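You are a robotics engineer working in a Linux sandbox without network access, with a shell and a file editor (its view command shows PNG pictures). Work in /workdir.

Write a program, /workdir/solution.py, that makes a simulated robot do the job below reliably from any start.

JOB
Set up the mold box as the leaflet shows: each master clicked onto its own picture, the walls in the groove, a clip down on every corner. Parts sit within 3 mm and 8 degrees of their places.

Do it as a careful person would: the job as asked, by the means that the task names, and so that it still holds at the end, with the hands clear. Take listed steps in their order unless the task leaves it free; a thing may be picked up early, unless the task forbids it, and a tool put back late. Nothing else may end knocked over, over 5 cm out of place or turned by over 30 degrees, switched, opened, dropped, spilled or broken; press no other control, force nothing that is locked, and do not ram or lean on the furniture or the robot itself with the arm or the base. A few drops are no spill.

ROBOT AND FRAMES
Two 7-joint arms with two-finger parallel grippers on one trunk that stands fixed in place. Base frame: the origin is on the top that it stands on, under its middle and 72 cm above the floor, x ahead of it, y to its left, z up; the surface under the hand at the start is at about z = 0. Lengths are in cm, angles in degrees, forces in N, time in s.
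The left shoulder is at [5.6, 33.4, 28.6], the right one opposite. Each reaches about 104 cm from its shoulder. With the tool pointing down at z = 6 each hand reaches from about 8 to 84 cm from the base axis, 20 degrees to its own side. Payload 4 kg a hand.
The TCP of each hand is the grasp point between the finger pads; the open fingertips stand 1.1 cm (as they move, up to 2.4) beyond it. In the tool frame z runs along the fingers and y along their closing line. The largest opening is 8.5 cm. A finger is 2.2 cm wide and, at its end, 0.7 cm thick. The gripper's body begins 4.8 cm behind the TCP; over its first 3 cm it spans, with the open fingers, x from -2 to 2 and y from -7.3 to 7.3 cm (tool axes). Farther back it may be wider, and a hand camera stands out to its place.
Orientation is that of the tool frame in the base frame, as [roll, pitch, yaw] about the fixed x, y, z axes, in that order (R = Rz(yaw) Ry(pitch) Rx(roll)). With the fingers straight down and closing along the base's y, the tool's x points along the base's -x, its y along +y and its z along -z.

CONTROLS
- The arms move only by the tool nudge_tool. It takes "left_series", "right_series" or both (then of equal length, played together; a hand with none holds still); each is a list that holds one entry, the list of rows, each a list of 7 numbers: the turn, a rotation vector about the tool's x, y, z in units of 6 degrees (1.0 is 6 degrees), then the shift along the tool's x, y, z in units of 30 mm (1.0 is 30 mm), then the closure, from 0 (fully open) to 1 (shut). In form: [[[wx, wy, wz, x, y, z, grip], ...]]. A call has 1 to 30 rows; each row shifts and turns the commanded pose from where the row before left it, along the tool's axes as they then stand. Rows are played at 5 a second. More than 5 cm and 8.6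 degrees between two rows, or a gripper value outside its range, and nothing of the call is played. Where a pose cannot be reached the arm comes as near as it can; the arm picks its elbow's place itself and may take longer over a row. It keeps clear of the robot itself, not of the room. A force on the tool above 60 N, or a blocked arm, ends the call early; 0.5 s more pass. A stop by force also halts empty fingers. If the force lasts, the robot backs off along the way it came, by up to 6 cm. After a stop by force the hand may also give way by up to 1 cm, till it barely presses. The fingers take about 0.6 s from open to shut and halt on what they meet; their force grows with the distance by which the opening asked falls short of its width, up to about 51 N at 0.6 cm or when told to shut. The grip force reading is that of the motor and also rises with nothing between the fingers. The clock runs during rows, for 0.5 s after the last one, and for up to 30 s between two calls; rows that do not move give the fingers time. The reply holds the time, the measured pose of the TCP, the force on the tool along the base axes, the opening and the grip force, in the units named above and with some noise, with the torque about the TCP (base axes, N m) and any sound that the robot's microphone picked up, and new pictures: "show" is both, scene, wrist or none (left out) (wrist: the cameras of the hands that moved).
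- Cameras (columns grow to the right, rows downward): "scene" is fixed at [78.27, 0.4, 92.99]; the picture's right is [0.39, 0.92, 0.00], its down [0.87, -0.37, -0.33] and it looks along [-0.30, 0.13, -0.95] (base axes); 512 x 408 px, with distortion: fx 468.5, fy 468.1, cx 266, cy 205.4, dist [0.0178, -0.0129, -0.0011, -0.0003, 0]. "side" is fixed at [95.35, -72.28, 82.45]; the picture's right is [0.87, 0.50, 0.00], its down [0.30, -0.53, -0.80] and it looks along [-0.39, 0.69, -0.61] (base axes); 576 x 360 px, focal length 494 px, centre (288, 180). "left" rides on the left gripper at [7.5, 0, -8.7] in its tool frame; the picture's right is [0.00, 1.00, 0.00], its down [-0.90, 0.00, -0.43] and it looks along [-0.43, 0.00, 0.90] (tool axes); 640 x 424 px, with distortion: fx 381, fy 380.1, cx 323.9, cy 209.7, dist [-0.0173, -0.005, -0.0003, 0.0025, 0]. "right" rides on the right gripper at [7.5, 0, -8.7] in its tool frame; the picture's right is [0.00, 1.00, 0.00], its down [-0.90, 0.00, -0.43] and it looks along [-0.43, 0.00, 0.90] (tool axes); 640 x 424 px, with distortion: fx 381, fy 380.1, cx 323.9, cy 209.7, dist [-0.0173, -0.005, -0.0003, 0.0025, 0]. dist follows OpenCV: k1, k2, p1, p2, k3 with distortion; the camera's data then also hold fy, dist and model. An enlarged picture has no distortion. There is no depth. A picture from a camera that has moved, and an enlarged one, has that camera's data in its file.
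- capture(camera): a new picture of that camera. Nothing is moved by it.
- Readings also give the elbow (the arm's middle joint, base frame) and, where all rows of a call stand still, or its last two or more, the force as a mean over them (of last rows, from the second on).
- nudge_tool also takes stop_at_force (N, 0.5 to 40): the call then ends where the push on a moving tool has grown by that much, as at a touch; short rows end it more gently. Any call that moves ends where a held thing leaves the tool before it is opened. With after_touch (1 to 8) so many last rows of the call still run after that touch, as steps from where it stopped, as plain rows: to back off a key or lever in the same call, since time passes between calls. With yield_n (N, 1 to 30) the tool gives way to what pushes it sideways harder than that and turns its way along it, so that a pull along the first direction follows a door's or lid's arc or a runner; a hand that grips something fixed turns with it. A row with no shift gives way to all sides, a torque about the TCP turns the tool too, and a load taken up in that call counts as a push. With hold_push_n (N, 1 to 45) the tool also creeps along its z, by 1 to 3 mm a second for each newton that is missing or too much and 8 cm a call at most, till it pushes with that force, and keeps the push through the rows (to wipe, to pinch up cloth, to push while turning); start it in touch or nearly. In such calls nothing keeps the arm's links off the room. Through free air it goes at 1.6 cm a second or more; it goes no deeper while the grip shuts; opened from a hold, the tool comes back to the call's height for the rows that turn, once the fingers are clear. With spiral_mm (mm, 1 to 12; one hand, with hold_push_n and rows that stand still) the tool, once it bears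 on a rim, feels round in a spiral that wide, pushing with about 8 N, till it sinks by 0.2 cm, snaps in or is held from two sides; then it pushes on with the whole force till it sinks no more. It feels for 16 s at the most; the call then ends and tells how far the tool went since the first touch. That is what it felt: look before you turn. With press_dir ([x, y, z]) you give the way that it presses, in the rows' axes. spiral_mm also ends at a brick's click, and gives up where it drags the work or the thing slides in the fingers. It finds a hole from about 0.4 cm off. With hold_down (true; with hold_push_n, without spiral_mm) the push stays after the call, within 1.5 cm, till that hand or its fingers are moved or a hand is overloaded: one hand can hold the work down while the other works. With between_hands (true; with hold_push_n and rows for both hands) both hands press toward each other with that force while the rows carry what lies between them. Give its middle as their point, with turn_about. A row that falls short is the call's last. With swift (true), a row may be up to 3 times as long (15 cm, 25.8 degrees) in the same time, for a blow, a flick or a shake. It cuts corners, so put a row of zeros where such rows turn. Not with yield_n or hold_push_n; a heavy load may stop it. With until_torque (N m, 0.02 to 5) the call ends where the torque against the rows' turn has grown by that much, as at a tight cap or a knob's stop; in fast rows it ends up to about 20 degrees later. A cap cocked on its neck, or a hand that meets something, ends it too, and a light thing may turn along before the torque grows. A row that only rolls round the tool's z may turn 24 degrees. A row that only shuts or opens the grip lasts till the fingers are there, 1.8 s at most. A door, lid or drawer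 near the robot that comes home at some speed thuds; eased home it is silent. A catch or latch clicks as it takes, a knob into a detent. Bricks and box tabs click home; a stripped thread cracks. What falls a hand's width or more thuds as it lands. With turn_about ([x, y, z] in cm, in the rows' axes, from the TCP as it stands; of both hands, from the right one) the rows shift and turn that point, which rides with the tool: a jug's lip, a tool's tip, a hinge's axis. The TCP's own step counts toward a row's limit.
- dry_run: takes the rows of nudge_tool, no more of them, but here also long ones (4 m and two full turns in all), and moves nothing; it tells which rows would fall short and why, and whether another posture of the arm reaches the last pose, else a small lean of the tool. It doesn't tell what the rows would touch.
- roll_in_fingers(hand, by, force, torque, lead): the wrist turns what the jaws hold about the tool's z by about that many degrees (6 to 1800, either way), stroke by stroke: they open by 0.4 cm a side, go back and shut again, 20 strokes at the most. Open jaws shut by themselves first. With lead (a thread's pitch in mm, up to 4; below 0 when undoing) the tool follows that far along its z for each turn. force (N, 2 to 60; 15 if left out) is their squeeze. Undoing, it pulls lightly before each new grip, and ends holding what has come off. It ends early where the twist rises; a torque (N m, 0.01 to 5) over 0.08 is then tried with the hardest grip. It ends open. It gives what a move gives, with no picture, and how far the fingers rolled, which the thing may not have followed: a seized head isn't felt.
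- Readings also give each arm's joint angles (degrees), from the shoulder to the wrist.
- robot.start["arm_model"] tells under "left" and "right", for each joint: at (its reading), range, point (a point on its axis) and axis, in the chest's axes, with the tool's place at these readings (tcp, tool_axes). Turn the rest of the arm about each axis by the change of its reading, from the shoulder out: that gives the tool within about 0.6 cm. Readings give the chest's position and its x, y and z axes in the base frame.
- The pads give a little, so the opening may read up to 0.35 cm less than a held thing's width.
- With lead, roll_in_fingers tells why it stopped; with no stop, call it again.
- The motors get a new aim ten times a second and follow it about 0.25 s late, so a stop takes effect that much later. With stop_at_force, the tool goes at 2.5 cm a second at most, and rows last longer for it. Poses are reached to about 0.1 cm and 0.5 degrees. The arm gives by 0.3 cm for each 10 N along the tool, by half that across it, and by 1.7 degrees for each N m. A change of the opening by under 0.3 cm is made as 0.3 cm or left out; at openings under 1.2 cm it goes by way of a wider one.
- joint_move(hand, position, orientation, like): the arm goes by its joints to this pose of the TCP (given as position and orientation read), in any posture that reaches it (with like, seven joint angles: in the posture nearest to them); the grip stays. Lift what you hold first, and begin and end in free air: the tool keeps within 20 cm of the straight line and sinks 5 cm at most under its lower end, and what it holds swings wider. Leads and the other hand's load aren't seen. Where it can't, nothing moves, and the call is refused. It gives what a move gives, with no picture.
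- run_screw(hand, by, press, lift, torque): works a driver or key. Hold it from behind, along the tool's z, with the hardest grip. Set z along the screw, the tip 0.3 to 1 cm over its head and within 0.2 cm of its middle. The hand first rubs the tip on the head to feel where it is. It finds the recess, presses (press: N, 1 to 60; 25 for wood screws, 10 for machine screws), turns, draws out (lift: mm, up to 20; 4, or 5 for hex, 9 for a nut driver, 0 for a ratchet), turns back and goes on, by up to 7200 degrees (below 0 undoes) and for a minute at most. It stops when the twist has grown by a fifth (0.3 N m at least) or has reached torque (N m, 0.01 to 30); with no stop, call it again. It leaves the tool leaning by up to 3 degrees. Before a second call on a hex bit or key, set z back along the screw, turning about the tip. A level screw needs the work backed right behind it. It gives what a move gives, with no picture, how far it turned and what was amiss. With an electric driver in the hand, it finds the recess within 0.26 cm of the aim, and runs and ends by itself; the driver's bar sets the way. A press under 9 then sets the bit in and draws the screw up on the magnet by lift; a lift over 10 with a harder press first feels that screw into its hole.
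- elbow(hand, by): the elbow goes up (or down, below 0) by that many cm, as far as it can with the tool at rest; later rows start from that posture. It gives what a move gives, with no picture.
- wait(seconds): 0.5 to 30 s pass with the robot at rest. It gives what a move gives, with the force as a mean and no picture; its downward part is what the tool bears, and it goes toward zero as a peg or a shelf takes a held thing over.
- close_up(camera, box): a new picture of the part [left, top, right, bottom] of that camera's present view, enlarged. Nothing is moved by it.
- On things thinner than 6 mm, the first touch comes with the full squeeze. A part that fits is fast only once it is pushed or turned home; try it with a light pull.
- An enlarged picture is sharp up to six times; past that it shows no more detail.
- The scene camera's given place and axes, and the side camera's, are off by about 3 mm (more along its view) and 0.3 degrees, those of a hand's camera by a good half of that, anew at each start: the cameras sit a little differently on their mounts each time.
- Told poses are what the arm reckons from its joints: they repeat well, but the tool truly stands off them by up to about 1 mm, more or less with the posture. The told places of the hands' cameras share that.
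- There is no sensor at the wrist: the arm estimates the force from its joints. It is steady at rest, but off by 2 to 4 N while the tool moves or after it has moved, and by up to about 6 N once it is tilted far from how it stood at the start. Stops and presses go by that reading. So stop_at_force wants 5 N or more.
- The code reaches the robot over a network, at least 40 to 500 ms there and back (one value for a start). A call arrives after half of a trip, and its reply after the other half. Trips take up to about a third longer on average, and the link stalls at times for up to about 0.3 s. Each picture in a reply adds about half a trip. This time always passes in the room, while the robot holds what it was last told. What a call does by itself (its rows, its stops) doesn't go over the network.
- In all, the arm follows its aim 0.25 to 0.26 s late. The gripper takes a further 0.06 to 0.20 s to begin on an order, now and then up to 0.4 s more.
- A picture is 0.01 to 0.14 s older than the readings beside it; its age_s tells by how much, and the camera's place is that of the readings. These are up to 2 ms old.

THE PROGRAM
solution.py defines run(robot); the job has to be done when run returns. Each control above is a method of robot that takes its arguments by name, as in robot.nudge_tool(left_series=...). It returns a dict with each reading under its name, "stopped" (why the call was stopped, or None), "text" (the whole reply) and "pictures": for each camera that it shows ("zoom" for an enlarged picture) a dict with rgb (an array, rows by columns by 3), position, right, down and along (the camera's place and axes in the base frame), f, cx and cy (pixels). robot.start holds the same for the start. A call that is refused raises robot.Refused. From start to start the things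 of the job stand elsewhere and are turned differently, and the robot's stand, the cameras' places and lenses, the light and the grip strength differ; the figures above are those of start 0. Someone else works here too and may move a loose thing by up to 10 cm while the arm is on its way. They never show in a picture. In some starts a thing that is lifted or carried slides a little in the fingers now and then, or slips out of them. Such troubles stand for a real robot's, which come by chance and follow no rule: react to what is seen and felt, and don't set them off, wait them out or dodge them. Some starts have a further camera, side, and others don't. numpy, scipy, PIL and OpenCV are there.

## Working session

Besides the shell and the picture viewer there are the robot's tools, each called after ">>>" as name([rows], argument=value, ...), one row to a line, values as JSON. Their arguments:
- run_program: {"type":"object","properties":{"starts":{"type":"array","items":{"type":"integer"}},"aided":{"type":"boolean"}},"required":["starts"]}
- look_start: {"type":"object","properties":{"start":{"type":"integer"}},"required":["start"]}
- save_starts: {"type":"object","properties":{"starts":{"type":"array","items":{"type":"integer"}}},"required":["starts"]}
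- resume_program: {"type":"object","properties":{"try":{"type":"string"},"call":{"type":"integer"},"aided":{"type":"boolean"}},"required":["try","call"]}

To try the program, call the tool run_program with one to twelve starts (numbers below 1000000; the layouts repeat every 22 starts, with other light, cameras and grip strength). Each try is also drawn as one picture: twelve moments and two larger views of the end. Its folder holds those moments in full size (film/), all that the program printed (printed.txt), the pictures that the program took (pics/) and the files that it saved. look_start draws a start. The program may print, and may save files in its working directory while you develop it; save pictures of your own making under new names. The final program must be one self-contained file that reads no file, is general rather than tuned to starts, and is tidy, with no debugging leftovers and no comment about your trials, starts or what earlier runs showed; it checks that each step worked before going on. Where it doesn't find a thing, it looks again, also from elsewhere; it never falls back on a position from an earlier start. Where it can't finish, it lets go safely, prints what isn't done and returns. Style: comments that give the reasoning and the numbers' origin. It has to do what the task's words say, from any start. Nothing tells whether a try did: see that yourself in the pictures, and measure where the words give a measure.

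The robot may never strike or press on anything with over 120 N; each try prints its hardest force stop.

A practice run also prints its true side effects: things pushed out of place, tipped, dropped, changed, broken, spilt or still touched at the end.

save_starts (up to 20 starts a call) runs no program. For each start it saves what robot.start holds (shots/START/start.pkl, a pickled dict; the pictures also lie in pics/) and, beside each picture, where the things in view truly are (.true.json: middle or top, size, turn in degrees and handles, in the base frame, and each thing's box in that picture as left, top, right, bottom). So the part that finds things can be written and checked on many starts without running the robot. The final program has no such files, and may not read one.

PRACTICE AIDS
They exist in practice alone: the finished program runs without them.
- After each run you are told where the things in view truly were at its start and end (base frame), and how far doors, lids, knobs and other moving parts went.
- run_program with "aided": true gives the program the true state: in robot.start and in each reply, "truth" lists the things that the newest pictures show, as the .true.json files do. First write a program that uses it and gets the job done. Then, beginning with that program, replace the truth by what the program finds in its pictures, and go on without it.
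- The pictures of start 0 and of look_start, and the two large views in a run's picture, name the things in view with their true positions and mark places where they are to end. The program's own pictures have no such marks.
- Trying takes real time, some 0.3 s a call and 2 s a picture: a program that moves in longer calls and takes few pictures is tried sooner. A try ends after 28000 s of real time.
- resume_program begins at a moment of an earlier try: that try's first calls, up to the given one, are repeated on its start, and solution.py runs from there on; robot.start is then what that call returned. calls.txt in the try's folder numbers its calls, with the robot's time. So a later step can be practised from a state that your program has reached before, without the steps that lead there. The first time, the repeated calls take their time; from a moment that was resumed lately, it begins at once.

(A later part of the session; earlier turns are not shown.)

```bash
cd /workdir && cat src/30_vision.py src/40_robot.py
```

```text
# --------------------------------------------------------------------------------- vision

class View:
    """A picture without distortion, and the pose of its camera (right, down, along)."""

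    def __init__(self, picture, correction=Pose(), blockers=()):
        rgb = np.ascontiguousarray(picture["rgb"], np.uint8)
        self.f = picture["f"]
        self.centre = np.array([picture["cx"], picture["cy"]]) - 0.5  # pixels count from a corner
        if "dist" in picture:
            K = np.array([[self.f, 0, self.centre[0]], [0, self.f, self.centre[1]], [0, 0, 1]])
            lens = K.copy()
            lens[1, 1] = picture.get("fy", self.f)
            rgb = cv2.undistort(rgb, lens, np.array(picture["dist"], float), None, K)
        self.rgb = rgb
        self.smooth = cv2.GaussianBlur(rgb.astype(np.float32), (0, 0), 0.9)
        self.size = np.array(rgb.shape[1::-1])
        u, _, vt = np.linalg.svd(np.array([picture["right"], picture["down"], picture["along"]]).T)
        self.told = Pose(picture["position"], u @ vt)
        self.camera = self.told @ correction
        self.blockers = list(blockers)

    def project(self, points):
        local = (points - self.camera.p) @ self.camera.R
        return self.f * local[..., :2] / np.maximum(local[..., 2:], 1e-3) + self.centre

    def ray(self, pixel):
        return unit(self.camera.R @ np.append((pixel - self.centre) / self.f, 1))

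    def on_level(self, pixel, z):
        ray = self.ray(pixel)
        return self.camera.p + ray * (z - self.camera.p[2]) / ray[2]

    def shows(self, points):
        pixels = self.project(points)
        seen = ((pixels > 3) & (pixels < self.size - 4)).all(1)
        for box in self.blockers:
            seen &= ~box.hides(points, self.camera.p)
        return seen

    def outline(self, points):
        """The pixels within the outline of the points."""
        mask = np.zeros(self.rgb.shape[:2], np.uint8)
        cv2.fillConvexPoly(mask, cv2.convexHull(np.clip(self.project(points), -1e4, 1e4).round().astype(np.int32)), 1)
        return mask > 0

    def cover(self, image, points):
        """The image's mean over the outline of the points, and the area of that in square cm."""
        values = image[self.outline(points)]
        return (values.sum() / max(len(values), 1),
                len(values) * (np.linalg.norm(points.mean(0) - self.camera.p) / self.f) ** 2)

    def sample(self, pixels, image=None):
        pixels = np.asarray(pixels, np.float32)
        return cv2.remap(self.smooth if image is None else image, pixels[..., 0], pixels[..., 1],
                         cv2.INTER_LINEAR, borderMode=cv2.BORDER_REPLICATE)


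EDGE_STEP = 3.0  # grey levels a pixel at which a step counts as half an edge; grain gives 1


def edge_offsets(shape, pose, view, reach):
    """Looks across each visible model edge, by about reach cm, for an edge in the picture.

    Returns the points, the direction in space in which each was measured, how far off the
    picture's edge lies (cm), how clear it is (0 to 1) and the length that the point stands for.
    """
    index = np.flatnonzero(shape.visible(pose.inverse()(view.camera.p)))
    index = index[view.shows(pose(shape.points[index]))]
    points = pose(shape.points[index])
    if len(points) == 0:
        return points, points, *np.zeros((3, 0))
    pixels = view.project(points)
    along = view.project(points + 0.01 * shape.tangents[index] @ pose.R.T) - pixels
    scale = view.f / np.maximum((points - view.camera.p) @ view.camera.R[:, 2], 1.0)
    lengths = shape.lengths[index] * np.minimum(np.linalg.norm(along, axis=1) / (0.01 * scale), 1)
    along = unit(along)
    across = along[:, ::-1] * (1, -1)
    spread = np.maximum(reach * scale, 1.2)[:, None]
    steps = np.arange(-int(2.2 * spread.max()) - 3, int(2.2 * spread.max()) + 4)
    lines = pixels[:, None] + steps[:, None] * across[:, None]
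    profile = sum(view.sample(lines + side * along[:, None]) for side in (-2, 0, 2)) / 3
    slope = np.linalg.norm(profile[:, 2:] - profile[:, :-2], axis=2) / 2
    before, here, after = slope[:, :-2], slope[:, 1:-1], slope[:, 2:]
    peak = (here >= before) & (here > after)
    offsets = steps[2:-2] + 0.5 * (before - after) / np.minimum(before - 2 * here + after, -1e-6)
    clear = peak * here ** 2 / (here ** 2 + EDGE_STEP ** 2) * np.exp(-0.5 * (offsets / spread) ** 2)
    chosen = np.arange(len(points)), clear.argmax(1)
    normals = across @ view.camera.R[:, :2].T
    rays = points - view.camera.p
    normals -= np.outer((normals * rays).sum(1) / (rays @ view.camera.R[:, 2]), view.camera.R[:, 2])
    return points, normals, np.where(peak[chosen], offsets[chosen], 0) / scale, clear[chosen], lengths


class Fit:
    """A pose and how well the pictures bear it out.

    quality is the share of the model's visible edges that were found. merit ranks rival
    poses: it is the length of edge found less the length of edge missed.
    """

    def __init__(self, shape, pose, views, tolerance=0.04):
        found = [edge_offsets(shape, pose, view, tolerance)[3:] for view in views]
        clear, lengths = (np.concatenate(v) for v in zip(*found))
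        self.pose = pose
        self.length = lengths.sum()
        self.quality = clear @ lengths / max(self.length, 1e-6)
        self.merit = (self.quality - 0.45) * self.length


def best(fits):
    return max(fits, key=lambda fit: fit.merit, default=None)


def solve(J, offsets, weights, reach, damping, pull=0.0):
    """The step that best explains the offsets; those that stay large count less."""
    step = np.zeros(J.shape[1])
    for _ in range(4):
        trust = weights / (1 + ((offsets - J @ step) / (0.4 * reach)) ** 2)
        step = np.linalg.solve(J.T @ (J * trust[:, None]) + np.diag(damping), J.T @ (trust * offsets) + pull)
    return step


def nudged(pose, step):
    return Pose(pose.p + step[3:], turn(np.degrees(step[:3])) @ pose.R)


def motions(turns, shifts):
    """Rows (turn in radians, shift; base axes) for turning about and shifting along these axes."""
    return np.array([[*axis, 0, 0, 0] for axis in turns] + [[0, 0, 0, *axis] for axis in shifts])


def refine(shape, pose, views, reaches, freedom=np.eye(6)):
    """Draws the model's edges onto the pictures' edges, searching less far in each round."""
    for reach in reaches:
        points, normals, offsets, clear, lengths = (
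            np.concatenate(v) for v in zip(*[edge_offsets(shape, pose, view, reach) for view in views]))
        if len(points) < 8:
            break
        J = np.c_[np.cross(points - pose.p, normals), normals] @ freedom.T
        damping = np.full(len(freedom), 0.02 * reach)  # holds still what the edges don't determine
        pose = nudged(pose, solve(J, offsets, lengths * clear, reach, damping) @ freedom)
    return pose


def plate_in(view, guess):
    """The plate's pose for a camera whose own pose may be several millimetres off in any way."""
    ray = unit(guess.p - view.camera.p)
    guesses = [slid(PLATE, [guess.shifted(deeper * ray) @ flat(0, 0, 0, yaw) for yaw in (-1.5, 0, 1.5)], view, square(1.8, 0.1))
               for deeper in np.arange(-0.9, 1, 0.3)]
    return best([Fit(PLATE, refine(PLATE, guess, [view], COARSE + FINE), [view]) for guess in guesses]).pose


def calibrate(views, guess):
    """How a hand's camera sits on its mount, and where the plate is, from views all round it."""
    marks = border(GROOVE_X, GROOVE_Y, spacing=3)
    pixels = [view.project(plate_in(view, guess)(marks)) for view in views]
    play = np.repeat([np.radians(0.2), 0.2], 3)  # of the mount

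    def misfit(x):
        errors = [x[3:] / play]
        for view, seen in zip(views, pixels):
            view.camera = view.told @ nudged(Pose(), x[3:])
            errors.append((view.project(nudged(guess, x[:3] @ SLIDING)(marks)) - seen).ravel() / 0.6)  # pixels
        return np.concatenate(errors)

    x = least_squares(misfit, np.zeros(9), x_scale=np.r_[0.01, 1, 1, play]).x
    misfit(x)
    return nudged(Pose(), x[3:]), nudged(guess, x[:3] @ SLIDING)


SLIDING = motions([Z], [X, Y])  # of what lies on a level surface
COARSE, FINE = (0.2, 0.14, 0.1, 0.07), (0.07, 0.05, 0.035, 0.025, 0.025)
BINS = 8  # edge directions that the searches tell apart


def edge_maps(image, blur):
    """For each of BINS directions, how near each pixel is to an edge that runs that way."""
    gx, gy = (cv2.Sobel(image, cv2.CV_32F, *order, scale=1 / 8) for order in ((1, 0), (0, 1)))
    xx, yy, xy = (gx * gx).sum(2), (gy * gy).sum(2), (gx * gy).sum(2)
    strength, direction = xx + yy, 0.5 * np.arctan2(2 * xy, xx - yy) + np.pi / 2
    strength = strength / (strength + (2 * EDGE_STEP) ** 2)
    return np.array([cv2.GaussianBlur(strength * np.cos(direction - np.pi * k / BINS) ** 12, (0, 0), blur)
                     for k in range(BINS)], np.float32)


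def direction_bins(along):
    return np.round(np.arctan2(along[..., 1], along[..., 0]) * BINS / np.pi).astype(int) % BINS


def slid(shape, poses, view, shifts):
    """Of all the poses under all the shifts, the one whose edges lie best on the picture's.

    Unlike refine, this isn't caught by a neighbouring edge that runs the same way.
    """
    maps = edge_maps(view.smooth, max(0.05 * view.f / np.linalg.norm(poses[0].p - view.camera.p), 1.2))
    found = []
    for pose in poses:
        index = np.flatnonzero(shape.visible(pose.inverse()(view.camera.p)))
        index = index[view.shows(pose(shape.points[index]))]
        points = pose(shape.points[index])
        along = view.project(points + 0.01 * shape.tangents[index] @ pose.R.T) - view.project(points)
        pixels = np.clip(np.round(view.project(points + shifts[:, None])).astype(int), 0, view.size - 1)
        scores = maps[direction_bins(along), pixels[..., 1], pixels[..., 0]] @ (
            shape.lengths[index] * np.linalg.norm(along, axis=1))
        found.append((scores.max(), pose.shifted(shifts[scores.argmax()])))
    return max(found, key=lambda pair: pair[0])[1]


def sphere(count):
    """Directions spread evenly over the sphere."""
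    z = 1 - (2 * np.arange(count) + 1) / count
    a = np.pi * (3 - 5 ** 0.5) * np.arange(count)
    return np.c_[np.sqrt(1 - z * z) * np.cos(a), np.sqrt(1 - z * z) * np.sin(a), z]


def search(shape, view, near, slack, count, attitudes=None):
    """The likeliest poses of a part within slack cm of near, in one of the attitudes or in any.

    The picture is re-projected to look straight at the part. Its edges as seen from each
    direction (12 degrees apart) are then tried at every roll and shift.
    """
    scale, roll = (12, 10) if shape.radius < 3 else (5, 5)  # pixels a centimetre; degrees
    distance = np.linalg.norm(near - view.camera.p)
    axes = turn(swing(view.camera.R[:, 2], near - view.camera.p)) @ view.camera.R
    shifts = int(slack * scale)
    half = int(1.2 * shape.radius * scale) + shifts + 2
    grid = (np.mgrid[-half:half + 1, -half:half + 1][::-1].transpose(1, 2, 0) / scale) @ axes[:, :2].T + near
    blurred = cv2.GaussianBlur(view.smooth, (0, 0), 0.35 * view.f / distance / scale)
    maps = edge_maps(view.sample(view.project(grid), blurred), 0.8)
    maps = (maps - 0.12) * view.shows(grid.reshape(-1, 3)).reshape(grid.shape[:2])
    windows = np.lib.stride_tricks.sliding_window_view(maps, (2 * shifts + 1,) * 2, axis=(1, 2))
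    if attitudes is None:
        rolls = turn(np.outer(np.arange(0, 360, roll), Z))
        facings = [rolls @ turn(swing(eye, -Z)) for eye in sphere(290)
                   if heading(eye) % 360 <= 360 / len(shape.symmetry)]
    else:
        facings = [(axes.T @ R)[None] for R in attitudes]
    guesses = []
    for facing in facings:
        seen = np.flatnonzero(shape.visible(-distance * facing[0, 2]))
        points = shape.points[seen] @ facing.swapaxes(1, 2)
        along = shape.tangents[seen] @ facing.swapaxes(1, 2)
        weights = (shape.lengths[seen] * np.linalg.norm(along[0, :, :2], axis=1)).astype(np.float32)
        cells = np.round(scale * points[..., :2] / (1 + points[..., 2:] / distance)).astype(int) + half - shifts
        cells = np.clip(cells, 0, windows.shape[1] - 1)
        scores = np.einsum("rnij,n->rij", windows[direction_bins(along), cells[..., 1], cells[..., 0]], weights)
        scores = scores.reshape(len(facing), -1)
        guesses += zip(scores.max(1), scores.argmax(1), facing)
    guesses.sort(key=lambda guess: -guess[0])
    poses = [Pose(near + axes[:, :2] @ (np.array(divmod(shift, 2 * shifts + 1)[::-1]) - shifts) / scale, axes @ R)
             for _, shift, R in guesses[:40 * count]]
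    return distinct(shape, poses, count)


def scan(view, image, inside, outside, places, yaws):
    """Of the level poses on a grid, the one in which the image is evenly high at the inside
    points and evenly low at the outside ones."""
    found = []
    for yaw in yaws:
        values = []
        for points in (inside, outside):
            points = places[:, None] + points @ turn(yaw * Z).T
            hidden = ~view.shows(points.reshape(-1, 3)).reshape(points.shape[:2])
            values.append(np.ma.array(view.sample(view.project(points), image), mask=hidden))
        high, low = values
        scores = (high.mean(1) - low.mean(1) - (high.std(1) + low.std(1)) / 2) * high.count(1) ** 0.3
        found.append((scores.filled(-1e9).max(), yaw, scores.filled(-1e9).argmax()))
    _, yaw, index = max(found)
    return flat(*places[index], yaw)


def lattice(xs, ys, z):
    return np.array([(x, y, z) for x in xs for y in ys])


def square(half, step):
    return lattice(*[np.arange(-half, half + step / 2, step)] * 2, 0)


def border(a, b, z=0.0, spacing=2.0):
    """Points along a level rectangle."""
    return Shape(drawn(rectangle(a, b), z), spacing=spacing).points


def alike(shape, a, b, distance=0.4, angle=20):
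    return np.linalg.norm(a.p - b.p) < distance and turned(shape.nearest_twin(a, b), b) < angle


def distinct(shape, poses, count):
    kept = []
    for pose in poses:
        if len(kept) < count and not any(alike(shape, pose, other) for other in kept):
            kept.append(pose)
    return kept


# ---------------------------------------------------------------------------------- robot

class Setback(Exception):
    """A step didn't go as planned; the job goes on after a fresh look."""


FULL_OPENING = 8.5
WRIST = 28.0  # from the TCP back to the wrist's joints
UPPER_ARM, FOREARM = 42.1, 31.4


def fingertip(opening):
    """How far the fingertips stand beyond the TCP; each swings on a link 5.75 cm long."""
    return np.sqrt(5.75 ** 2 - (opening / 2 - 0.55) ** 2) - 3.3


def fingers(narrow, wide):
    """Boxes in the tool frame around pads, finger ends and links, between two openings."""
    tip, inner, outer = fingertip(narrow), narrow / 2, wide / 2
    return [box for s in (-1, 1) for box in (
        Box.between((-1.1, s * inner, tip - 3.75), (1.1, s * (outer + 0.7), tip)),
        Box.between((-0.8, s * inner, tip - 3.75), (0.8, s * (outer + 1.35), tip - 0.55)),
        Box.between((-2.0, s * inner, -7.8), (2.0, s * (outer + 3.2), tip - 3.75)))]


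HAND_BODY = [Box.between((-4.6, -4.6, -WRIST - 4), (4.6, 4.6, -5.5)),
             Box.between((-7.0, -3.5, -13.0), (0.0, 3.5, -7.0)),
             Box.between((0.0, -4.6, -18.0), (10.5, 4.6, -6.5))]  # the camera


def tool_axes(yaw, lean=(0, 0, 0)):
    return turn(lean) @ turn(yaw * Z) @ DOWN


def yaw_and_lean(R):
    lean = swing(-Z, R[:, 2])
    return heading((turn(-lean) @ R @ DOWN)[:, 0]), lean


def rows_through(poses, closure):
    return [[*(turn_vector(a.R.T @ b.R) / 6).tolist(), *((b.p - a.p) @ a.R / 3).tolist(), closure]
            for a, b in zip(poses, poses[1:])]


class Camera:
    """A fixed camera, or with a hand the one that rides on it."""

    def __init__(self, robot, name, hand=None):
        self.robot, self.name, self.hand = robot, name, hand
        self.frame = View(robot.start["pictures"][name])
        self.mount = hand.pose.inverse() @ self.frame.told if hand else self.frame.told
        self.correction = Pose()

    def whole(self):
        return self.view(self.robot.capture(camera=self.name), self.name)

    def zoom(self, points, margin):
        """An enlarged picture that shows the points with margin cm around them."""
        self.frame.camera = self.hand.pose @ self.mount if self.hand else self.mount
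        points = np.reshape(points, (-1, 3))
        pixels = self.frame.project(points)
        border = margin * self.frame.f / np.linalg.norm(points.mean(0) - self.frame.camera.p)
        box = np.clip([pixels.min(0) - border, pixels.max(0) + border], 0, self.frame.size)
        if (box[1] - box[0]).min() < 12:
            return self.whole()
        return self.view(self.robot.close_up(camera=self.name, box=box.astype(int).ravel().tolist()), "zoom")

    def view(self, reply, name):
        view = View(reply["pictures"][name], self.correction)
        if self.hand:
            self.hand.correct(view.told @ self.mount.inverse())
            # The pads overlap what they hold by about 1 mm each.
            view.blockers = moved(fingers(self.hand.opening - 0.25 * (self.hand.opening > 1), self.hand.opening), self.hand.pose)
        return view


class Hand:
    """One arm. Its moves start from the measured pose, so a repeated move closes the loop."""

    def __init__(self, robot, side):
        self.robot, self.side = robot, side
        self.snapped = False
        self.error = Pose()
        self.note(robot.start)
        self.outward = 1 if side == "left" else -1
        self.shoulder = self.reply["chest position"] + np.array(self.reply["arm_model"][side]["point"][1])
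        self.closure = 0.0
        self.parked = False
        self.load = None
        self.camera = Camera(robot, side, self)

    def reading(self, name):
        return np.array(self.reply[f"{self.side}_{name}"], float)

    def note(self, reply):
        self.reply = reply
        self.reckoned = Pose(self.reading("position"),
                             Rotation.from_euler("xyz", self.reading("orientation"), degrees=True).as_matrix())
        self.pose = Pose(self.reckoned.p + self.error.p, self.error.R @ self.reckoned.R)
        self.snapped |= "snap" in reply["text"] or "click" in reply["text"]

    def correct(self, pose):
        """The readings and the camera's told pose differ by about 1 mm, with the posture. Things
        are measured by the camera, so the readings that follow are shifted to agree with it."""
        self.error = Pose(pose.p - self.reckoned.p, pose.R @ self.reckoned.R.T)
        self.pose = pose

    @property
    def opening(self):
        return float(self.reading("gripper_width"))

    def boxes(self, pose):
        """The room that the hand and its load take up in this pose."""
        boxes = fingers(self.opening, self.opening) + HAND_BODY
        if self.load:
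            boxes.append(self.load.part.shape.box.moved(self.load.held))
        return moved(boxes, pose)

    def limbs(self, pose):
        """Upper arm and forearm as vectors, with the elbow straight up."""
        reach = pose.p - WRIST * pose.R[:, 2] - self.shoulder
        span = np.linalg.norm(reach)
        rise = np.arccos(min((UPPER_ARM ** 2 + span ** 2 - FOREARM ** 2) / (2 * UPPER_ARM * span), 0.999))
        upper = UPPER_ARM * turn(np.degrees(rise) * unit(np.cross(reach, Z))) @ unit(reach)
        return upper, reach - upper

    def upper_arm(self, pose):
        upper = self.limbs(pose)[0]
        return Box(Pose(self.shoulder + 0.6 * upper, turn(swing(X, upper))), (0.4 * UPPER_ARM, 4, 4))

    def twist(self, pose, near=160):
        """The tool's turn about its own axis. The last joint reads about 160 less this."""
        twist = self.outward * heading(-self.limbs(pose)[1] @ pose.R)
        return (twist - near + 180) % 360 - 180 + near

    def strain(self, pose):
        """0 for a comfortable pose, 1 and more near a joint's limit, infinite beyond it."""
        upper, forearm = self.limbs(pose)
        # Each row: a measure, where it begins to be uncomfortable, and its limit.
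        shares = [(value - easy) / (limit - easy) for value, easy, limit in (
            (np.linalg.norm(upper + forearm), 55, 72.5),
            (np.linalg.norm(upper + forearm), 38, 26),
            (abs(self.twist(pose) - 160), 110, 150),
            (angle_between(forearm, pose.R[:, 2]), 95, 114),
            (angle_between(forearm, pose.R[:, 2]), 30, 12))]
        return np.inf if max(shares) > 1 else 2 * (np.maximum(shares, 0) ** 2).sum()

    def facing(self, p, twist):
        """The pose with the fingers down at p and this twist."""
        return Pose(p, tool_axes(heading(p - self.shoulder) + self.outward * twist))

    def path(self, stops, step=4.0, angle=8.0):
        """Poses from the present one through the stops, turning the way the last joint allows."""
        poses = [self.pose]
        twist = self.twist(self.pose, 160 - self.reading("joint angles")[6])
        for a, b in zip(poses + stops, stops):
            (yaw, lean), (end_yaw, end_lean) = yaw_and_lean(a.R), yaw_and_lean(b.R)

            def between(t, spin):
                return Pose(a.p + t * (b.p - a.p), tool_axes(yaw + t * spin, lean + t * (end_lean - lean)))

            spin, start = (end_yaw - yaw + 180) % 360 - 180, twist
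            for t in (0.25, 0.5, 0.75, 1):
                twist = self.twist(between(t, spin), twist)
            if abs(twist - start) > 15:
                spin += self.outward * (self.twist(b) - twist)
                twist = self.twist(b)
            count = int(max(np.linalg.norm(b.p - a.p) / step,
                            (abs(spin) + np.linalg.norm(end_lean - lean)) / angle)) + 1
            poses += [between(t, spin) for t in np.linspace(0, 1, count + 1)[1:]]
        return poses

    def can_pass(self, *stops):
        """Asks the robot whether the arm could go through these poses."""
        for coarseness in (1, 2, 4):
            rows = rows_through(self.path(list(stops), 15 * coarseness, 40 * coarseness), self.closure)
            if len(rows) <= 30:
                break
        try:
            return "fall short" not in self.robot.dry_run(**{f"{self.side}_series": [rows]})["text"]
        except self.robot.Refused:
            return True  # too long to be tried; each move checks its own arrival

    def play(self, rows, **options):
        """Plays rows and returns why they were stopped, or None."""
        self.parked = False
        for i in range(0, len(rows), 30):
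            self.note(self.robot.nudge_tool(**{f"{self.side}_series": [rows[i:i + 30]]}, **options))
            if self.load and abs(self.opening - self.load.width) > 0.2:
                part = self.load.part
                part.keyed = part.kind != "star"
                if self.opening < 0.25:
                    self.load = None
                raise Setback(f"the {part.kind} slipped {'in' if self.load else 'out of'} the fingers")
            if self.reply["stopped"]:
                return self.reply["stopped"]
        return None

    def stay(self, count, **options):
        return self.play([[0.0] * 6 + [self.closure]] * count, **options)

    def move(self, *stops, step=4.0):
        """A move through free air."""
        poses = self.path(list(stops), step)
        stopped = self.play(rows_through(poses + poses[-1:] * 2, self.closure))  # two rows to come to rest
        if stopped:
            raise Setback(f"the {self.side} arm was stopped: {stopped}")

    def settle(self, goal, within=0.03):
        """Repeats a move until the joints' friction no longer holds the tool off the goal."""
        for _ in range(5):
            if np.linalg.norm(goal.p - self.pose.p) < within and turned(goal, self.pose) < 15 * within:
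                return
            self.move(goal)
        if np.linalg.norm(goal.p - self.pose.p) > within + 0.5 or turned(goal, self.pose) > 15 * within + 4:
            raise Setback(f"the {self.side} arm doesn't reach its goal")

    def feel(self, goal, force=7, step=0.3):
        """Goes slowly towards the goal, and tells whether it met something on the way."""
        return self.play(rows_through(self.path([goal], step), self.closure), stop_at_force=force) is not None

    def jaws(self, opening):
        self.closure = float(np.clip(1 - opening / FULL_OPENING, 0, 1))
        self.stay(3)
```

```bash
cd /workdir && cat src/50_bench.py src/60_grips.py
```

```text
# ---------------------------------------------------------------------------------- bench

KIT = {"star": 1, "heart": 1, "drop": 1, "long wall": 2, "short wall": 2, "clip": 4}
WALLS = ("long wall", "short wall")
SMALL_PARTS = ("star", "heart", "drop", "clip")
# The share of a model's edges that a true fit finds. Walls show fewer, being translucent.
CONVINCING = {"star": 0.75, "heart": 0.75, "drop": 0.75, "clip": 0.68, "long wall": 0.5, "short wall": 0.5}
UNSURE = 0.35  # the share of teal pixels that speaks neither for nor against a wall
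HUES = (-12, 25, 55, 222)  # pink, orange, yellow and blue, where the board is grey
LEAFLET_LEAN = Pose(R=turn(-27 * X))  # about its lower edge, which is the x axis of its frame
LEAFLET = Box.between((-21.5, -0.8, 0), (21.5, 1.5, 30.2)).moved(LEAFLET_LEAN)
TABLE = Box.between((0, -100, -10), (120, 100, 0))
PLATE_BOX = Box.between((*PLATE_HALF, 0), (-PLATE_HALF[0], -PLATE_HALF[1], BOARD_TOP - PLATE_TOP))
HOLDER = Box.between((-2.9, -0.8, -WALL_HALF), (2.9, 0.8, 1.4 - WALL_HALF))  # in its wall's frame


def tealness(image):
    red, green, blue = np.moveaxis(image, 2, 0)
    return np.minimum(green, blue) - red - 0.5 * abs(blue - green)


class Part:
    def __init__(self, kind, pose):
        self.kind, self.shape, self.pose = kind, SHAPES[kind], pose
        self.seat = None  # its pose in the plate's frame, once it has been put in place
        self.home = False  # whether it has also been pressed down, where that is needed
        self.keyed = kind != "star"  # whether it is known how its socket is turned
        self.seen_close = False

    @property
    def box(self):
        return self.shape.box.moved(self.pose)

    def lies_at(self, pose):
        """Takes on a pose that was seen, in the turn nearest to the last, but a wall top up."""
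        self.pose = self.shape.nearest_twin(pose, self.pose)
        if self.kind in WALLS and self.pose.tilt() > 91:
            self.pose = self.pose @ Pose(R=turn(180 * X))


class Bench:
    """Where the things on the table are believed to be."""

    def __init__(self):
        self.plate = self.board = self.leaflet = None
        self.parts, self.holders = [], []

    @property
    def loose(self):
        return [part for part in self.parts if not part.seat]

    def seated(self, kinds=KIT):
        return [part for part in self.parts if part.seat and part.kind in kinds]

    def loose_walls(self):
        """The kinds of wall that aren't all in the groove."""
        return [kind for kind in WALLS if len(self.seated([kind])) < KIT[kind]]

    def missing(self):
        return [kind for kind, count in KIT.items() if sum(part.kind == kind for part in self.parts) < count]

    def note_holder(self, part):
        """A wall that stands on the board stands in a holder, which stays there."""
        if part.kind in WALLS and part.pose.tilt() < 10 and abs(part.pose.p[2] - BOARD_TOP - WALL_HALF) < 0.3:
            holder = HOLDER.moved(part.pose)
            self.holders = [holder] + [other for other in self.holders if gap([holder], [other]) > 0]

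    def ground(self, points):
        """The height of plate, board or table under the points; rims count for the lower one."""
        heights = np.zeros(len(points))
        for pose, half, top in ((self.board, BOARD_HALF, BOARD_TOP), (self.plate, PLATE_HALF, PLATE_TOP)):
            heights[(abs(pose.inverse()(points)[:, :2]) < np.subtract(half, 0.5)).all(1)] = top
        return heights

    def hover(self, shape, pose):
        """How far the part is above the ground."""
        corners = pose(shape.corners)
        return (corners[:, 2] - self.ground(corners)).min()

    def grounded(self, shape, pose, eye):
        """The pose slid along the line of sight until the part touches the ground."""
        ray = pose.p - eye
        for _ in range(2):
            pose = pose.shifted(-ray * self.hover(shape, pose) / ray[2])
        return pose

    def obstacles(self, but=None):
        """Everything that stands on the table or the board."""
        return [PLATE_BOX.moved(self.plate), LEAFLET.moved(self.leaflet), *self.holders,
                *[part.box for part in self.parts if part is not but]]

    def clearance(self, boxes, but=None):
        """How clear the boxes are; the ground's height is known better, so its gap counts more."""
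        return min(3 * gap(boxes, [TABLE, BOARD.box.moved(self.board), PLATE_BOX.moved(self.plate)]),
                   gap(boxes, self.obstacles(but)[1:]))

    def put_plate(self, pose):
        self.plate = pose
        for part in self.seated():
            part.pose = pose @ part.seat

    def find_plate(self, view):
        """Roughly where the white plate is, anywhere in reach."""
        return scan(view, view.smooth.min(2), np.vstack([border(6.9, 5.15), border(4.8, 3.0)]), border(9.2, 7.4),
                    lattice(np.arange(20, 75, 0.7), np.arange(-40, 40, 0.7), PLATE_TOP), range(0, 180, 6))

    def find_board(self, view):
        """The board lies round the plate, and is bluer than the wooden table."""
        board = scan(view, view.smooth[..., 2] / (view.smooth[..., 0] + 1), border(29.3, 15.3), border(31, 17),
                     square(12, 0.6) + (*self.plate.p[:2], BOARD_TOP),
                     heading(self.plate.R[:, 0]) + np.arange(-15, 16, 1.5))
        self.board = refine(BOARD, board, [view], (0.5, 0.4, 0.3, 0.2, 0.2), SLIDING)

    def find_leaflet(self, view):
        """The white leaflet leans back from the board's long edge that is nearer the robot."""
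        def margin(half_width, bottom):
            return LEAFLET_LEAN([(x, 0, bottom) for x in np.linspace(-half_width, half_width, 16)]
                                + [(s * half_width, 0, z) for s in (-1, 1) for z in np.arange(2, 16, 1.5)])

        front = self.board @ flat(0, 0, 0, 0 if self.board.R[:, 1] @ self.board.p < 0 else 180)
        white = cv2.morphologyEx(view.smooth.min(2), cv2.MORPH_CLOSE, np.ones((5, 5)))
        self.leaflet = scan(view, white, margin(20.3, 0.7), margin(22, -1),
                            front(lattice(np.arange(-22, 22, 0.7), np.arange(15, 34, 0.7), -BOARD_TOP)),
                            heading(front.R[:, 0]) + np.arange(-16, 17, 2))

    def fits(self, kind, view, guesses):
        """The fits near the guesses, for a part that rests on something.

        A picture tells a part's distance only to about 2 %. Within that the part is taken to
        touch the ground, and to lie flat unless a tilted pose fits clearly better.
        """
        shape, eye, fits = SHAPES[kind], view.camera.p, []
        for guess in guesses:
            if kind in WALLS and abs(guess.R[2]).max() > 0.9999:
                guess = self.grounded(shape, guess, eye)
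                pose = slid(shape, [Pose(guess.p, turn(yaw * Z) @ guess.R) for yaw in np.arange(-4, 4.1, 1)],
                            view, square(0.4, 0.05))
            else:
                pose = refine(shape, guess, [view], COARSE + FINE)
            up = max((*pose.R.T, *-pose.R.T), key=lambda axis: axis[2])
            hover, doubt = self.hover(shape, pose), 0.15 + 0.025 * np.linalg.norm(pose.p - eye)
            if angle_between(up, Z) < 25:
                level = self.grounded(shape, Pose(pose.p, turn(swing(up, Z)) @ pose.R), eye)
                fits.append(Fit(shape, refine(shape, level, [view], COARSE[2:] + FINE, SLIDING), [view]))
                fits[-1].merit += 0.05 * fits[-1].length
            if abs(hover) < doubt and angle_between(up, Z) > (20 if kind in WALLS else 9):
                fits.append(Fit(shape, pose, [view]))
                fits[-1].pose = self.grounded(shape, pose, eye)
            elif doubt < hover < 7:
                fits.append(Fit(shape, pose, [view]))
                fits[-1].merit -= 0.1 * fits[-1].length
        return [fit for fit in fits if self.credible(kind, view, fit.pose)]

    def credible(self, kind, view, pose):
        """A fit doesn't count if it is mostly hidden, or if it goes through something else."""
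        shape, solid = SHAPES[kind], [PLATE_BOX.moved(self.plate), *[part.box for part in self.seated(WALLS)]]
        if kind in WALLS:
            return gap([shape.box.moved(pose)], solid) > -0.4
        solid += self.holders + [part.box for part in self.loose if part.kind in WALLS]
        return view.shows(pose(shape.points)).mean() > 0.4 and gap([Box(pose, (0.3, 0.3, 0.3))], solid) > 0

    def identify(self, kinds, view, near, slack):
        """Which of the kinds lies within slack of near, and how, as (kind, fit).

        A tilted pane can look like any other, so walls are first tried standing and lying flat.
        Edge-on, their length shows mainly in how much of the teal patch they cover; an empty
        holder has much the same edges, but isn't teal.
        """
        def lying(tilt, yaws):
            return [turn(yaw * Z) @ turn(tilt * X) for yaw in yaws]

        found = []
        rounds = [[(near, None), *[(near, lying(tilt, range(0, 360, 8))) for tilt in (0, 90, 180)]]]
        if kinds[0] in WALLS:
            rounds = [[(view.on_level(view.project(near), BOARD_TOP + height), lying(tilt, range(0, 180, 3)))
                       for tilt, height in ((0, WALL_HALF), (90, 0.25))], [(near, None)]]
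            panes = self.panes(view)
        for searches in rounds:
            for kind, (middle, attitudes) in itertools.product(kinds, searches):
                shape = SHAPES[kind]
                for fit in self.fits(kind, view, search(shape, view, middle, slack, 2 + (kind in WALLS) if attitudes else 8, attitudes)):
                    if kind in WALLS:
                        share, area = view.cover(panes, fit.pose(shape.corners))
                        fit.merit += 6 * (share - UNSURE) * area
                        fit.share = share  #dbg
                        if share < UNSURE + 0.05:
                            continue
                    found.append((kind, fit))
            kind, fit = max(found, key=lambda pair: pair[1].merit, default=(None, None))
            if fit and fit.quality > CONVINCING[kind]:
                break
        return kind, fit

    def panes(self, view, but=None):
        """How much each pixel looks like a wall that isn't yet accounted for: teal, or glaring."""
        image = view.smooth * self.white_balance(view)
        glare = (image.mean(2) / 25 - 5) * ~view.outline(self.plate(PLATE.corners))
        panes = np.clip(np.maximum(tealness(image) / 8, glare), 0, 1)
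        for part in self.seated(WALLS):
            if part is not but:
                panes[view.outline(part.pose(part.shape.corners))] = UNSURE
        return panes

    def white_balance(self, view):
        """The factors that turn the board into a grey of 100."""
        points = self.board(lattice(np.arange(-29, 29, 0.5), np.arange(-15, 15, 0.5), 0))
        points = points[view.shows(points) & (self.ground(points) == BOARD_TOP)]
        colours = view.sample(view.project(points)[None])[0] if len(points) > 50 else view.smooth.reshape(-1, 3)
        return 100 / np.maximum(np.median(colours, axis=0), 1)

    def spots(self, view):
        """Places in a wide picture that stand out from the surface around them, likeliest
        first, each with the kinds of part that it might be."""
        xs, ys = np.arange(-42, 42, 0.25), np.arange(-26, 26, 0.25)
        grid = self.board(lattice(xs, ys, 1.0))
        valid = view.shows(grid) & ~LEAFLET.moved(self.leaflet).hides(grid, view.camera.p)
        image = view.sample(view.project(grid).reshape(len(xs), len(ys), 2), view.rgb) * self.white_balance(view)
        valid = cv2.erode(valid.reshape(image.shape[:2]).astype(np.uint8), np.ones((5, 5), np.uint8))
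        teal = valid * (tealness(image) > 6)
        for part in self.seated(WALLS):
            teal *= ~Box(part.pose, part.shape.box.half + 0.4).hides(grid, view.camera.p).reshape(teal.shape)
        grid = grid.reshape(image.shape)
        _, _, stats, middles = cv2.connectedComponentsWithStats(
            cv2.morphologyEx(teal.astype(np.uint8), cv2.MORPH_CLOSE, np.ones((5, 5), np.uint8)))
        found = [(1000 + area, view.on_level(view.project(grid[int(row), int(column)]), 3.4), self.loose_walls())
                 for area, (column, row) in zip(stats[1:, 4], middles[1:]) if area > 25 and self.loose_walls()]
        # A median filter keeps the board's straight edges, but wipes out the parts.
        step = image - 2.0 * cv2.medianBlur(np.clip(image / 2, 0, 255).astype(np.uint8), 41)
        light = step.mean(2)
        salience = cv2.GaussianBlur(np.linalg.norm(step - light[..., None], axis=2)
                                    + 0.25 * np.maximum(light, 0), (0, 0), 3.0) * valid
        hue, saturation, _ = np.moveaxis(cv2.cvtColor(cv2.GaussianBlur(image, (0, 0), 2), cv2.COLOR_RGB2HSV), 2, 0)
        for index in map(tuple, np.argwhere((salience == cv2.dilate(salience, np.ones((9, 9)))) & (salience > 5))):
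            off = abs((np.subtract(HUES, hue[index]) + 180) % 360 - 180).min()
            found.append((salience[index] * (0.3 + saturation[index] * (off < 25)), grid[index], SMALL_PARTS))
        return [spot[1:] for spot in sorted(found, key=lambda spot: -spot[0])]


# ---------------------------------------------------------------------------------- grips

# The lines along which a part sits steadily between the pads: an angle, and a point on the
# line. They meet two points against one, a flat against a curve, or two flats or curves.
STEADY_PINCHES = {
    "heart": [(90, (0, 0)), (0, (0, 0.535)), (-41, (-0.69, 0.535)), (41, (0.69, 0.535))],
    "star": [(90 + 72 * i, (0, 0)) for i in range(5)],
    "drop": [(90, (0, 0)), (0, (0, -0.4)), (25, (0, -0.4)), (-25, (0, -0.4))],
    "clip": [(0, (0, 0)), (90, (0, 0))],
}
SPARE = 0.45  # between each open pad and the part, at the least
TOUCH_DOWN = 0.25  # a leaning fingertip may meet the ground this much before the part does


class Grip:
    """A pose of the tool in a part's frame. Only a neat one serves to put the part in place."""

    def __init__(self, shape, middle, across, along, reach, shift, cost, neat=False):
        spans = shape.corners @ across
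        self.width = np.ptp(spans)
        R = np.c_[np.cross(across, along), across, along]
        middle = middle + across * ((spans.max() + spans.min()) / 2 - middle @ across)
        self.pose = Pose(middle + R @ (shift, 0, reach - fingertip(self.width)), R)
        self.cost, self.neat = cost, neat

    def boxes(self, tool):
        return moved(fingers(self.width, self.width + 2 * SPARE) + HAND_BODY, tool)

    def can_stand(self, shape):
        """Whether the hand stays above the ground when it stands the part up."""
        tool = stood(shape, self.pose) @ self.pose
        return tool.R[2, 2] < -0.5 and gap(self.boxes(tool), [Box.between((-99, -99, -99), (99, 99, -TOUCH_DOWN))]) > 0.11


def stood(shape, tool):
    """How a part is put down on the ground, for this pose of the tool in its frame. Where the
    hand would have to lean far, the part is left tipped by up to 20 degrees, and settles flat."""
    excess = np.clip(angle_between(tool.R[:, 2], -Z) - 25, 0, 20)
    pose = Pose(R=turn(excess * unit(np.cross(tool.R[:, 2], -Z))))
    return pose.shifted(-pose(shape.corners)[:, 2].min() * Z)


def small_grips(kind):
    """Pinches across a master or clip, from all round, with the fingertips by reach beyond its
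    middle. The deepest leaves them 3 mm above a master's base, or 9 mm below a clip's top."""
    pinches = [(angle, point, 0) for angle, point in STEADY_PINCHES[kind]]
    if kind != "clip":
        pinches += [(angle, (0, 0), 2) for angle in range(5, 180, 15)]
    deepest = 0.1 if kind == "clip" else 0.25
    for (angle, point, cost), lean, sign, less in itertools.product(
            pinches, range(-165, 181, 15), (-1, 1), (0, 0.15, 0.35)):
        across = sign * turn(angle * Z) @ X
        for shift in (0,) if lean % 180 == 0 else (0, -0.4, 0.4):
            yield Grip(SHAPES[kind], np.array([*point, 0.0]), across, turn(lean * across) @ -Z, deepest - less,
                       shift, cost + 4 * less + abs(shift), neat=cost == lean == 0 and less < 0.2)


def wall_grips(kind):
    """Pinches of a wall's faces from its top edge, and of its edges for when it lies flat."""
    shape = SHAPES[kind]
    for sign, x in itertools.product((-1, 1), (0, -1, 1, -2, 2)):
        yield Grip(shape, np.array([x, 0, WALL_HALF]), sign * Y, -Z, 2.2, 0, abs(x), neat=abs(x) < 2)
        for along in (-Y, Y):
            yield Grip(shape, np.array([1.1 * x, 0, 0]), sign * Z, along, 0.13, 0, 1)


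GRIPS = {kind: list((wall_grips if kind in WALLS else small_grips)(kind)) for kind in KIT}

# Where each part belongs in the plate's frame, in the leaflet's order. The star goes first
# because it may have to be held any way round, for which it needs room on both sides.
WALL_Z = WALL_HALF - GROOVE_DEPTH
SEATS = ([(kind, flat(PEG_X[kind], 0, MASTER_HALF)) for kind in ("star", "heart", "drop")]
         + [("long wall", flat(0, s * GROOVE_Y, WALL_Z)) for s in (-1, 1)]
         + [("short wall", flat(s * GROOVE_X, 0, WALL_Z, 90)) for s in (-1, 1)]
         + [("clip", flat(x, y, WALL_Z + WALL_HALF - CLIP_SLOT + CLIP_HALF)) for x, y in rectangle(GROOVE_X, GROOVE_Y)])
CLIP_LEFT_TO_PRESS = 0.45  # a wall passes under one finger, so a clip is let go this far above its seat


class Load:
    """A part in a hand."""

    def __init__(self, part, held, width, grip):
        self.part, self.held, self.width, self.grip = part, held, width, grip
```

```bash
cd /workdir && cat src/70_survey.py
```

```text
# -------------------------------------------------------------------------- moving about

OVER_ALL = Box.between((0, -100, 0), (120, 100, 7.2))  # the finished box is 7 cm high
RESTING_JOINTS = [-13, 8, 0, 88, 0, 84, 145]  # elbow up and a little outward, for either arm


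class Robot:
    """The arms and cameras at the bench: getting about, and finding things."""

    def __init__(self, robot):
        self.robot = robot
        self.hands = [Hand(robot, side) for side in ("left", "right")]
        self.cameras = [Camera(robot, name) for name in ("scene", "side") if name in robot.start["pictures"]]
        self.bench = Bench()
        self.oriented = False
        self.mirages = []  # what a far camera took for a part, and a close look didn't find

    def other(self, hand):
        return self.hands[hand is self.hands[0]]

    def route(self, hand, goal):
        """Up, across and down to the goal, no higher than needed, so that nothing can fall far."""
        obstacles = [OVER_ALL]
        if self.bench.leaflet:
            obstacles.append(LEAFLET.moved(self.bench.leaflet))
        if not self.other(hand).parked:
            obstacles += self.other(hand).boxes(self.other(hand).pose)
        for height in range(10 if self.bench.leaflet else 36, 39, 2):
            up, across = hand.pose.raised(height), goal.raised(height)
            poses = hand.path([up, across], 6, 20)[len(hand.path([up], 6, 20)) - 1:]
            if all(gap(hand.boxes(pose), obstacles) > 0.8 for pose in poses):
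                break
        return [up, across, goal]

    def travel(self, hand, goal, alone=True):
        if alone:
            self.park(self.other(hand))
        hand.move(*self.route(hand, goal))
        hand.settle(goal, 0.3)

    def park(self, hand):
        """Takes the hand aside, out of the scene camera's view, and resets the arm's posture."""
        if hand.parked:
            return
        hand.move(*self.route(hand, hand.facing(np.array([42, 42 * hand.outward, 36]), 35)))
        if abs(hand.reading("joint angles") - RESTING_JOINTS).max() > 30:
            try:
                hand.note(self.robot.joint_move(hand=hand.side, position=hand.reading("position").tolist(),
                                                orientation=hand.reading("orientation").tolist(), like=RESTING_JOINTS))
            except self.robot.Refused:
                pass  # the arm works in its present posture too
        hand.parked = True

    def handiest(self, p):
        return min(self.hands, key=lambda hand: hand.strain(hand.facing(p, 160)))

    def sight_plate(self, camera, guess, load=None):
        """The plate's pose in an enlarged picture, or None if it isn't near the guess."""
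        covered = [part.kind for part in self.bench.seated(PEG_X) if part.home]
        shape, view = plate_shape(*covered), camera.zoom(guess(PLATE.corners), 2.0)
        # Walls count a little wider, since the groove's lips hardly show beside them.
        view.blockers += [Box(guess @ part.seat, part.shape.box.half + (-0.05 if part.kind in covered else 0.08))
                          for part in self.bench.seated()]
        if load:
            view.blockers.append(load)
        fits = [Fit(shape, refine(shape, guess, [view], COARSE + FINE, SLIDING), [view])]
        if fits[0].quality < 0.85 or not self.bench.plate:
            for end in (0,) if covered else (0, 180):  # only the pictures tell its ends apart
                near = slid(shape, [guess @ flat(0, 0, 0, end + yaw) for yaw in np.arange(-7.5, 8, 1.5)], view, square(1.8, 0.12))
                fits.append(Fit(shape, refine(shape, near, [view], COARSE + FINE, SLIDING), [view]))
        fit = best(fits)
        dbg('plate', camera.name, [round(f.quality, 2) for f in fits], round(fit.length), D(guess.inverse() @ fit.pose), view=view, items=[(shape, fit.pose)])  #dbg
        return fit.pose if fit.quality > 0.65 and fit.length > 15 else None

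    def find_plate(self):
        for camera in self.cameras * 2:
            pose = self.bench.plate and self.sight_plate(camera, self.bench.plate)
            if not pose:
                guess = self.bench.find_plate(camera.whole())
                if self.bench.plate and turned(guess, self.bench.plate) > 90:
                    guess = guess @ flat(0, 0, 0, 180)
                pose = self.sight_plate(camera, guess)
            if pose:
                return self.bench.put_plate(pose)
        raise Setback("the plate isn't to be seen")

    def get_bearings(self):
        """Finds plate, board and leaflet, and uses the plate to correct every camera's pose."""
        bench = self.bench
        for hand in self.hands:
            self.park(hand)
        self.find_plate()
        view = self.cameras[0].whole()
        bench.find_board(view)
        bench.find_leaflet(view)
        for hand in self.hands:
            views, mounts = [], []
            for twist in (40, 150, 260):
                self.travel(hand, hand.facing(bench.plate.p + 12 * Z, twist))
                views.append(hand.camera.zoom(bench.plate(PLATE.corners), 2.5))
                mounts.append(hand.reckoned.inverse() @ views[-1].told)
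            hand.camera.mount = mean_pose(mounts)
            hand.camera.correction, bench.plate = calibrate(views, bench.plate)
            dbg('calibrated', D(hand.camera.correction), D(bench.plate), Fit(PLATE, bench.plate, views).quality)  #dbg
            if Fit(PLATE, bench.plate, views).quality < 0.75:
                hand.camera.correction = Pose()
                raise Setback("the plate has moved")
        self.park(hand)
        for camera in self.cameras:
            seen = self.sight_plate(camera, bench.plate)
            if seen and np.linalg.norm(seen.p - bench.plate.p) < 2:
                camera.correction = camera.mount.inverse() @ bench.plate @ seen.inverse() @ camera.mount @ camera.correction
        view = self.cameras[0].whole()
        bench.find_board(view)
        bench.find_leaflet(view)
        self.oriented = True

    def picture_of(self, camera, points, margin, but=None):
        """An enlarged picture that knows which walls and holders are in the way."""
        view = camera.zoom(points, margin)
        view.blockers += [part.box for part in self.bench.parts if part.kind in WALLS and part is not but]
        view.blockers += self.bench.holders
        return view

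    def sight_part(self, camera, part):
        """Looks for a loose part where it is believed to be. Returns the picture if it is there."""
        bench, wall = self.bench, part.kind in WALLS
        view = self.picture_of(camera, part.pose(part.shape.corners), 2.5 if wall else 1.5, part)
        if wall:
            kind, fit = bench.identify(bench.loose_walls(), view, part.pose.p, 2.8)
        else:
            kind, fits = part.kind, bench.fits(part.kind, view, [slid(part.shape, [part.pose], view, square(0.8, 0.05))])
            if not fits or best(fits).quality < CONVINCING[kind] + 0.05:
                fits.append(bench.identify([kind], view, part.pose.p, 1.4)[1])
            fit = best(filter(None, fits))
        dbg('sight', camera.name, kind, fit and (round(fit.quality, 2), round(getattr(fit, 'share', 1), 2), D(fit.pose), D(part.pose.inverse() @ fit.pose)), truth(part.kind, part.pose), view=view, items=[(SHAPES[kind or part.kind], fit.pose if fit else part.pose)])  #dbg
        if not fit or fit.quality < CONVINCING[kind] - 0.08:
            return None
        part.kind, part.shape = kind, SHAPES[kind]
        unmoved = alike(part.shape, fit.pose, part.pose, 1.0, 15)
        part.keyed &= kind != "star" or unmoved
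        part.seen_close = bool(camera.hand) or part.seen_close and unmoved
        part.lies_at(fit.pose)
        bench.note_holder(part)
        return view

    def discover(self, camera):
        """Examines what stands out in a camera's view until the kit is complete.

        A hand's camera also checks what only the far ones have seen, and overrules them.
        """
        bench, close = self.bench, bool(camera.hand)
        for spot, kinds in bench.spots(camera.whole())[:25]:
            wall = kinds[0] in WALLS
            known = [part for part in (bench.loose if wall else bench.parts) if (part.kind in WALLS) == wall
                     and gap([Box(Pose(spot), (0, 0, 0))], [part.box]) < 0.4]
            if not set(kinds) & set(bench.missing()) or any(part.seat or part.seen_close or not close for part in known):
                continue
            view = self.picture_of(camera, spot, 10 if wall else 3.5, *known[:1])
            kind, fit = bench.identify(kinds, view, spot, 4 if wall else 1.4)
            dbg('spot', camera.name, np.round(spot, 1), fit and (kind, round(fit.quality, 2), round(fit.length), D(fit.pose), truth(kind, fit.pose)), view=view, items=[(SHAPES[kind], fit.pose)] if fit else [])  #dbg
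            if not fit or fit.quality < CONVINCING[kind] or fit.length < 5:
                continue
            part = Part(kind, fit.pose)
            part.lies_at(fit.pose)
            part.seen_close = close
            # From afar a picture on the plate looks like its master.
            doubts = self.mirages + [Part(name, bench.plate @ flat(x, 0, MASTER_HALF)) for name, x in PEG_X.items()]
            if not close and any(doubt.kind == kind and alike(part.shape, doubt.pose, part.pose, 1.0) for doubt in doubts):
                continue
            same = [other for other in (bench.loose if wall else bench.parts) if (other.kind in WALLS) == wall
                    and np.linalg.norm(other.pose.p - part.pose.p) < (2.8 if wall else 1.0)]
            if any(other.seat or other.seen_close or not close for other in same):
                continue
            bench.parts = [other for other in bench.parts if other not in same]
            if kind in bench.missing():
                bench.parts.append(part)
                bench.note_holder(part)

    def survey(self):
        """Checks the loose parts from afar and finds the missing ones, from close by if need be."""
        bench = self.bench
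        for hand in self.hands:
            self.park(hand)
        for part in bench.loose:
            if not self.sight_part(self.cameras[0], part):
                bench.parts.remove(part)
        for camera in self.cameras:
            if bench.missing():
                self.discover(camera)
        for x, y in itertools.product((0, -22, 22), (-9, 9)):
            if bench.missing():
                hand = self.handiest(bench.board((x, y, 0)))
                self.travel(hand, self.overlook(hand, bench.board((x, y, 0)), 24, 20))
                self.discover(hand.camera)

    def overlook(self, hand, point, height, twist):
        """A pose above the point, moved off the leaflet as far as need be."""
        for shift in range(0, 20, 2):
            pose = hand.facing(point + height * Z - shift * self.bench.leaflet.R[:, 1], twist)
            if gap(hand.boxes(pose), [LEAFLET.moved(self.bench.leaflet)]) > 2:
                break
        return pose

    def sits(self, camera, part):
        """Whether a picture shows the part in its seat. Being too high shows as a shift, since
        the camera looks at a slant. A wall may lean by 4 degrees in the groove, 3 mm at its top."""
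        wall = part.kind in WALLS
        pose, shape = part.pose, IN_SEAT[part.kind]
        view = camera.zoom(pose(shape.corners), 1.0)
        if wall:
            view.blockers += [other.box for other in self.bench.seated() if other is not part]
            dbg('teal', np.round(view.cover(self.bench.panes(view, part), pose(shape.corners)), 2))  #dbg
            if view.cover(self.bench.panes(view, part), pose(shape.corners))[0] < UNSURE + 0.05:
                return False
        axes = pose.R.T[wall:2]  # a wall's ends seldom show, and the groove holds it lengthwise
        near = slid(shape, [pose], view, square(0.5, 0.05)[:, wall:2] @ axes)
        fit = Fit(shape, refine(shape, near, [view], COARSE[2:] + FINE, motions([Z], axes)), [view])
        dbg('sits', camera.name, part.kind, round(fit.quality, 2), round(fit.length), D(pose.inverse() @ fit.pose), truth(part.kind, pose), view=view, items=[(shape, fit.pose)])  #dbg
        return fit.quality > CONVINCING[part.kind] - 0.15 and alike(shape, fit.pose, pose, 0.5 if wall else 0.3, 8)
```

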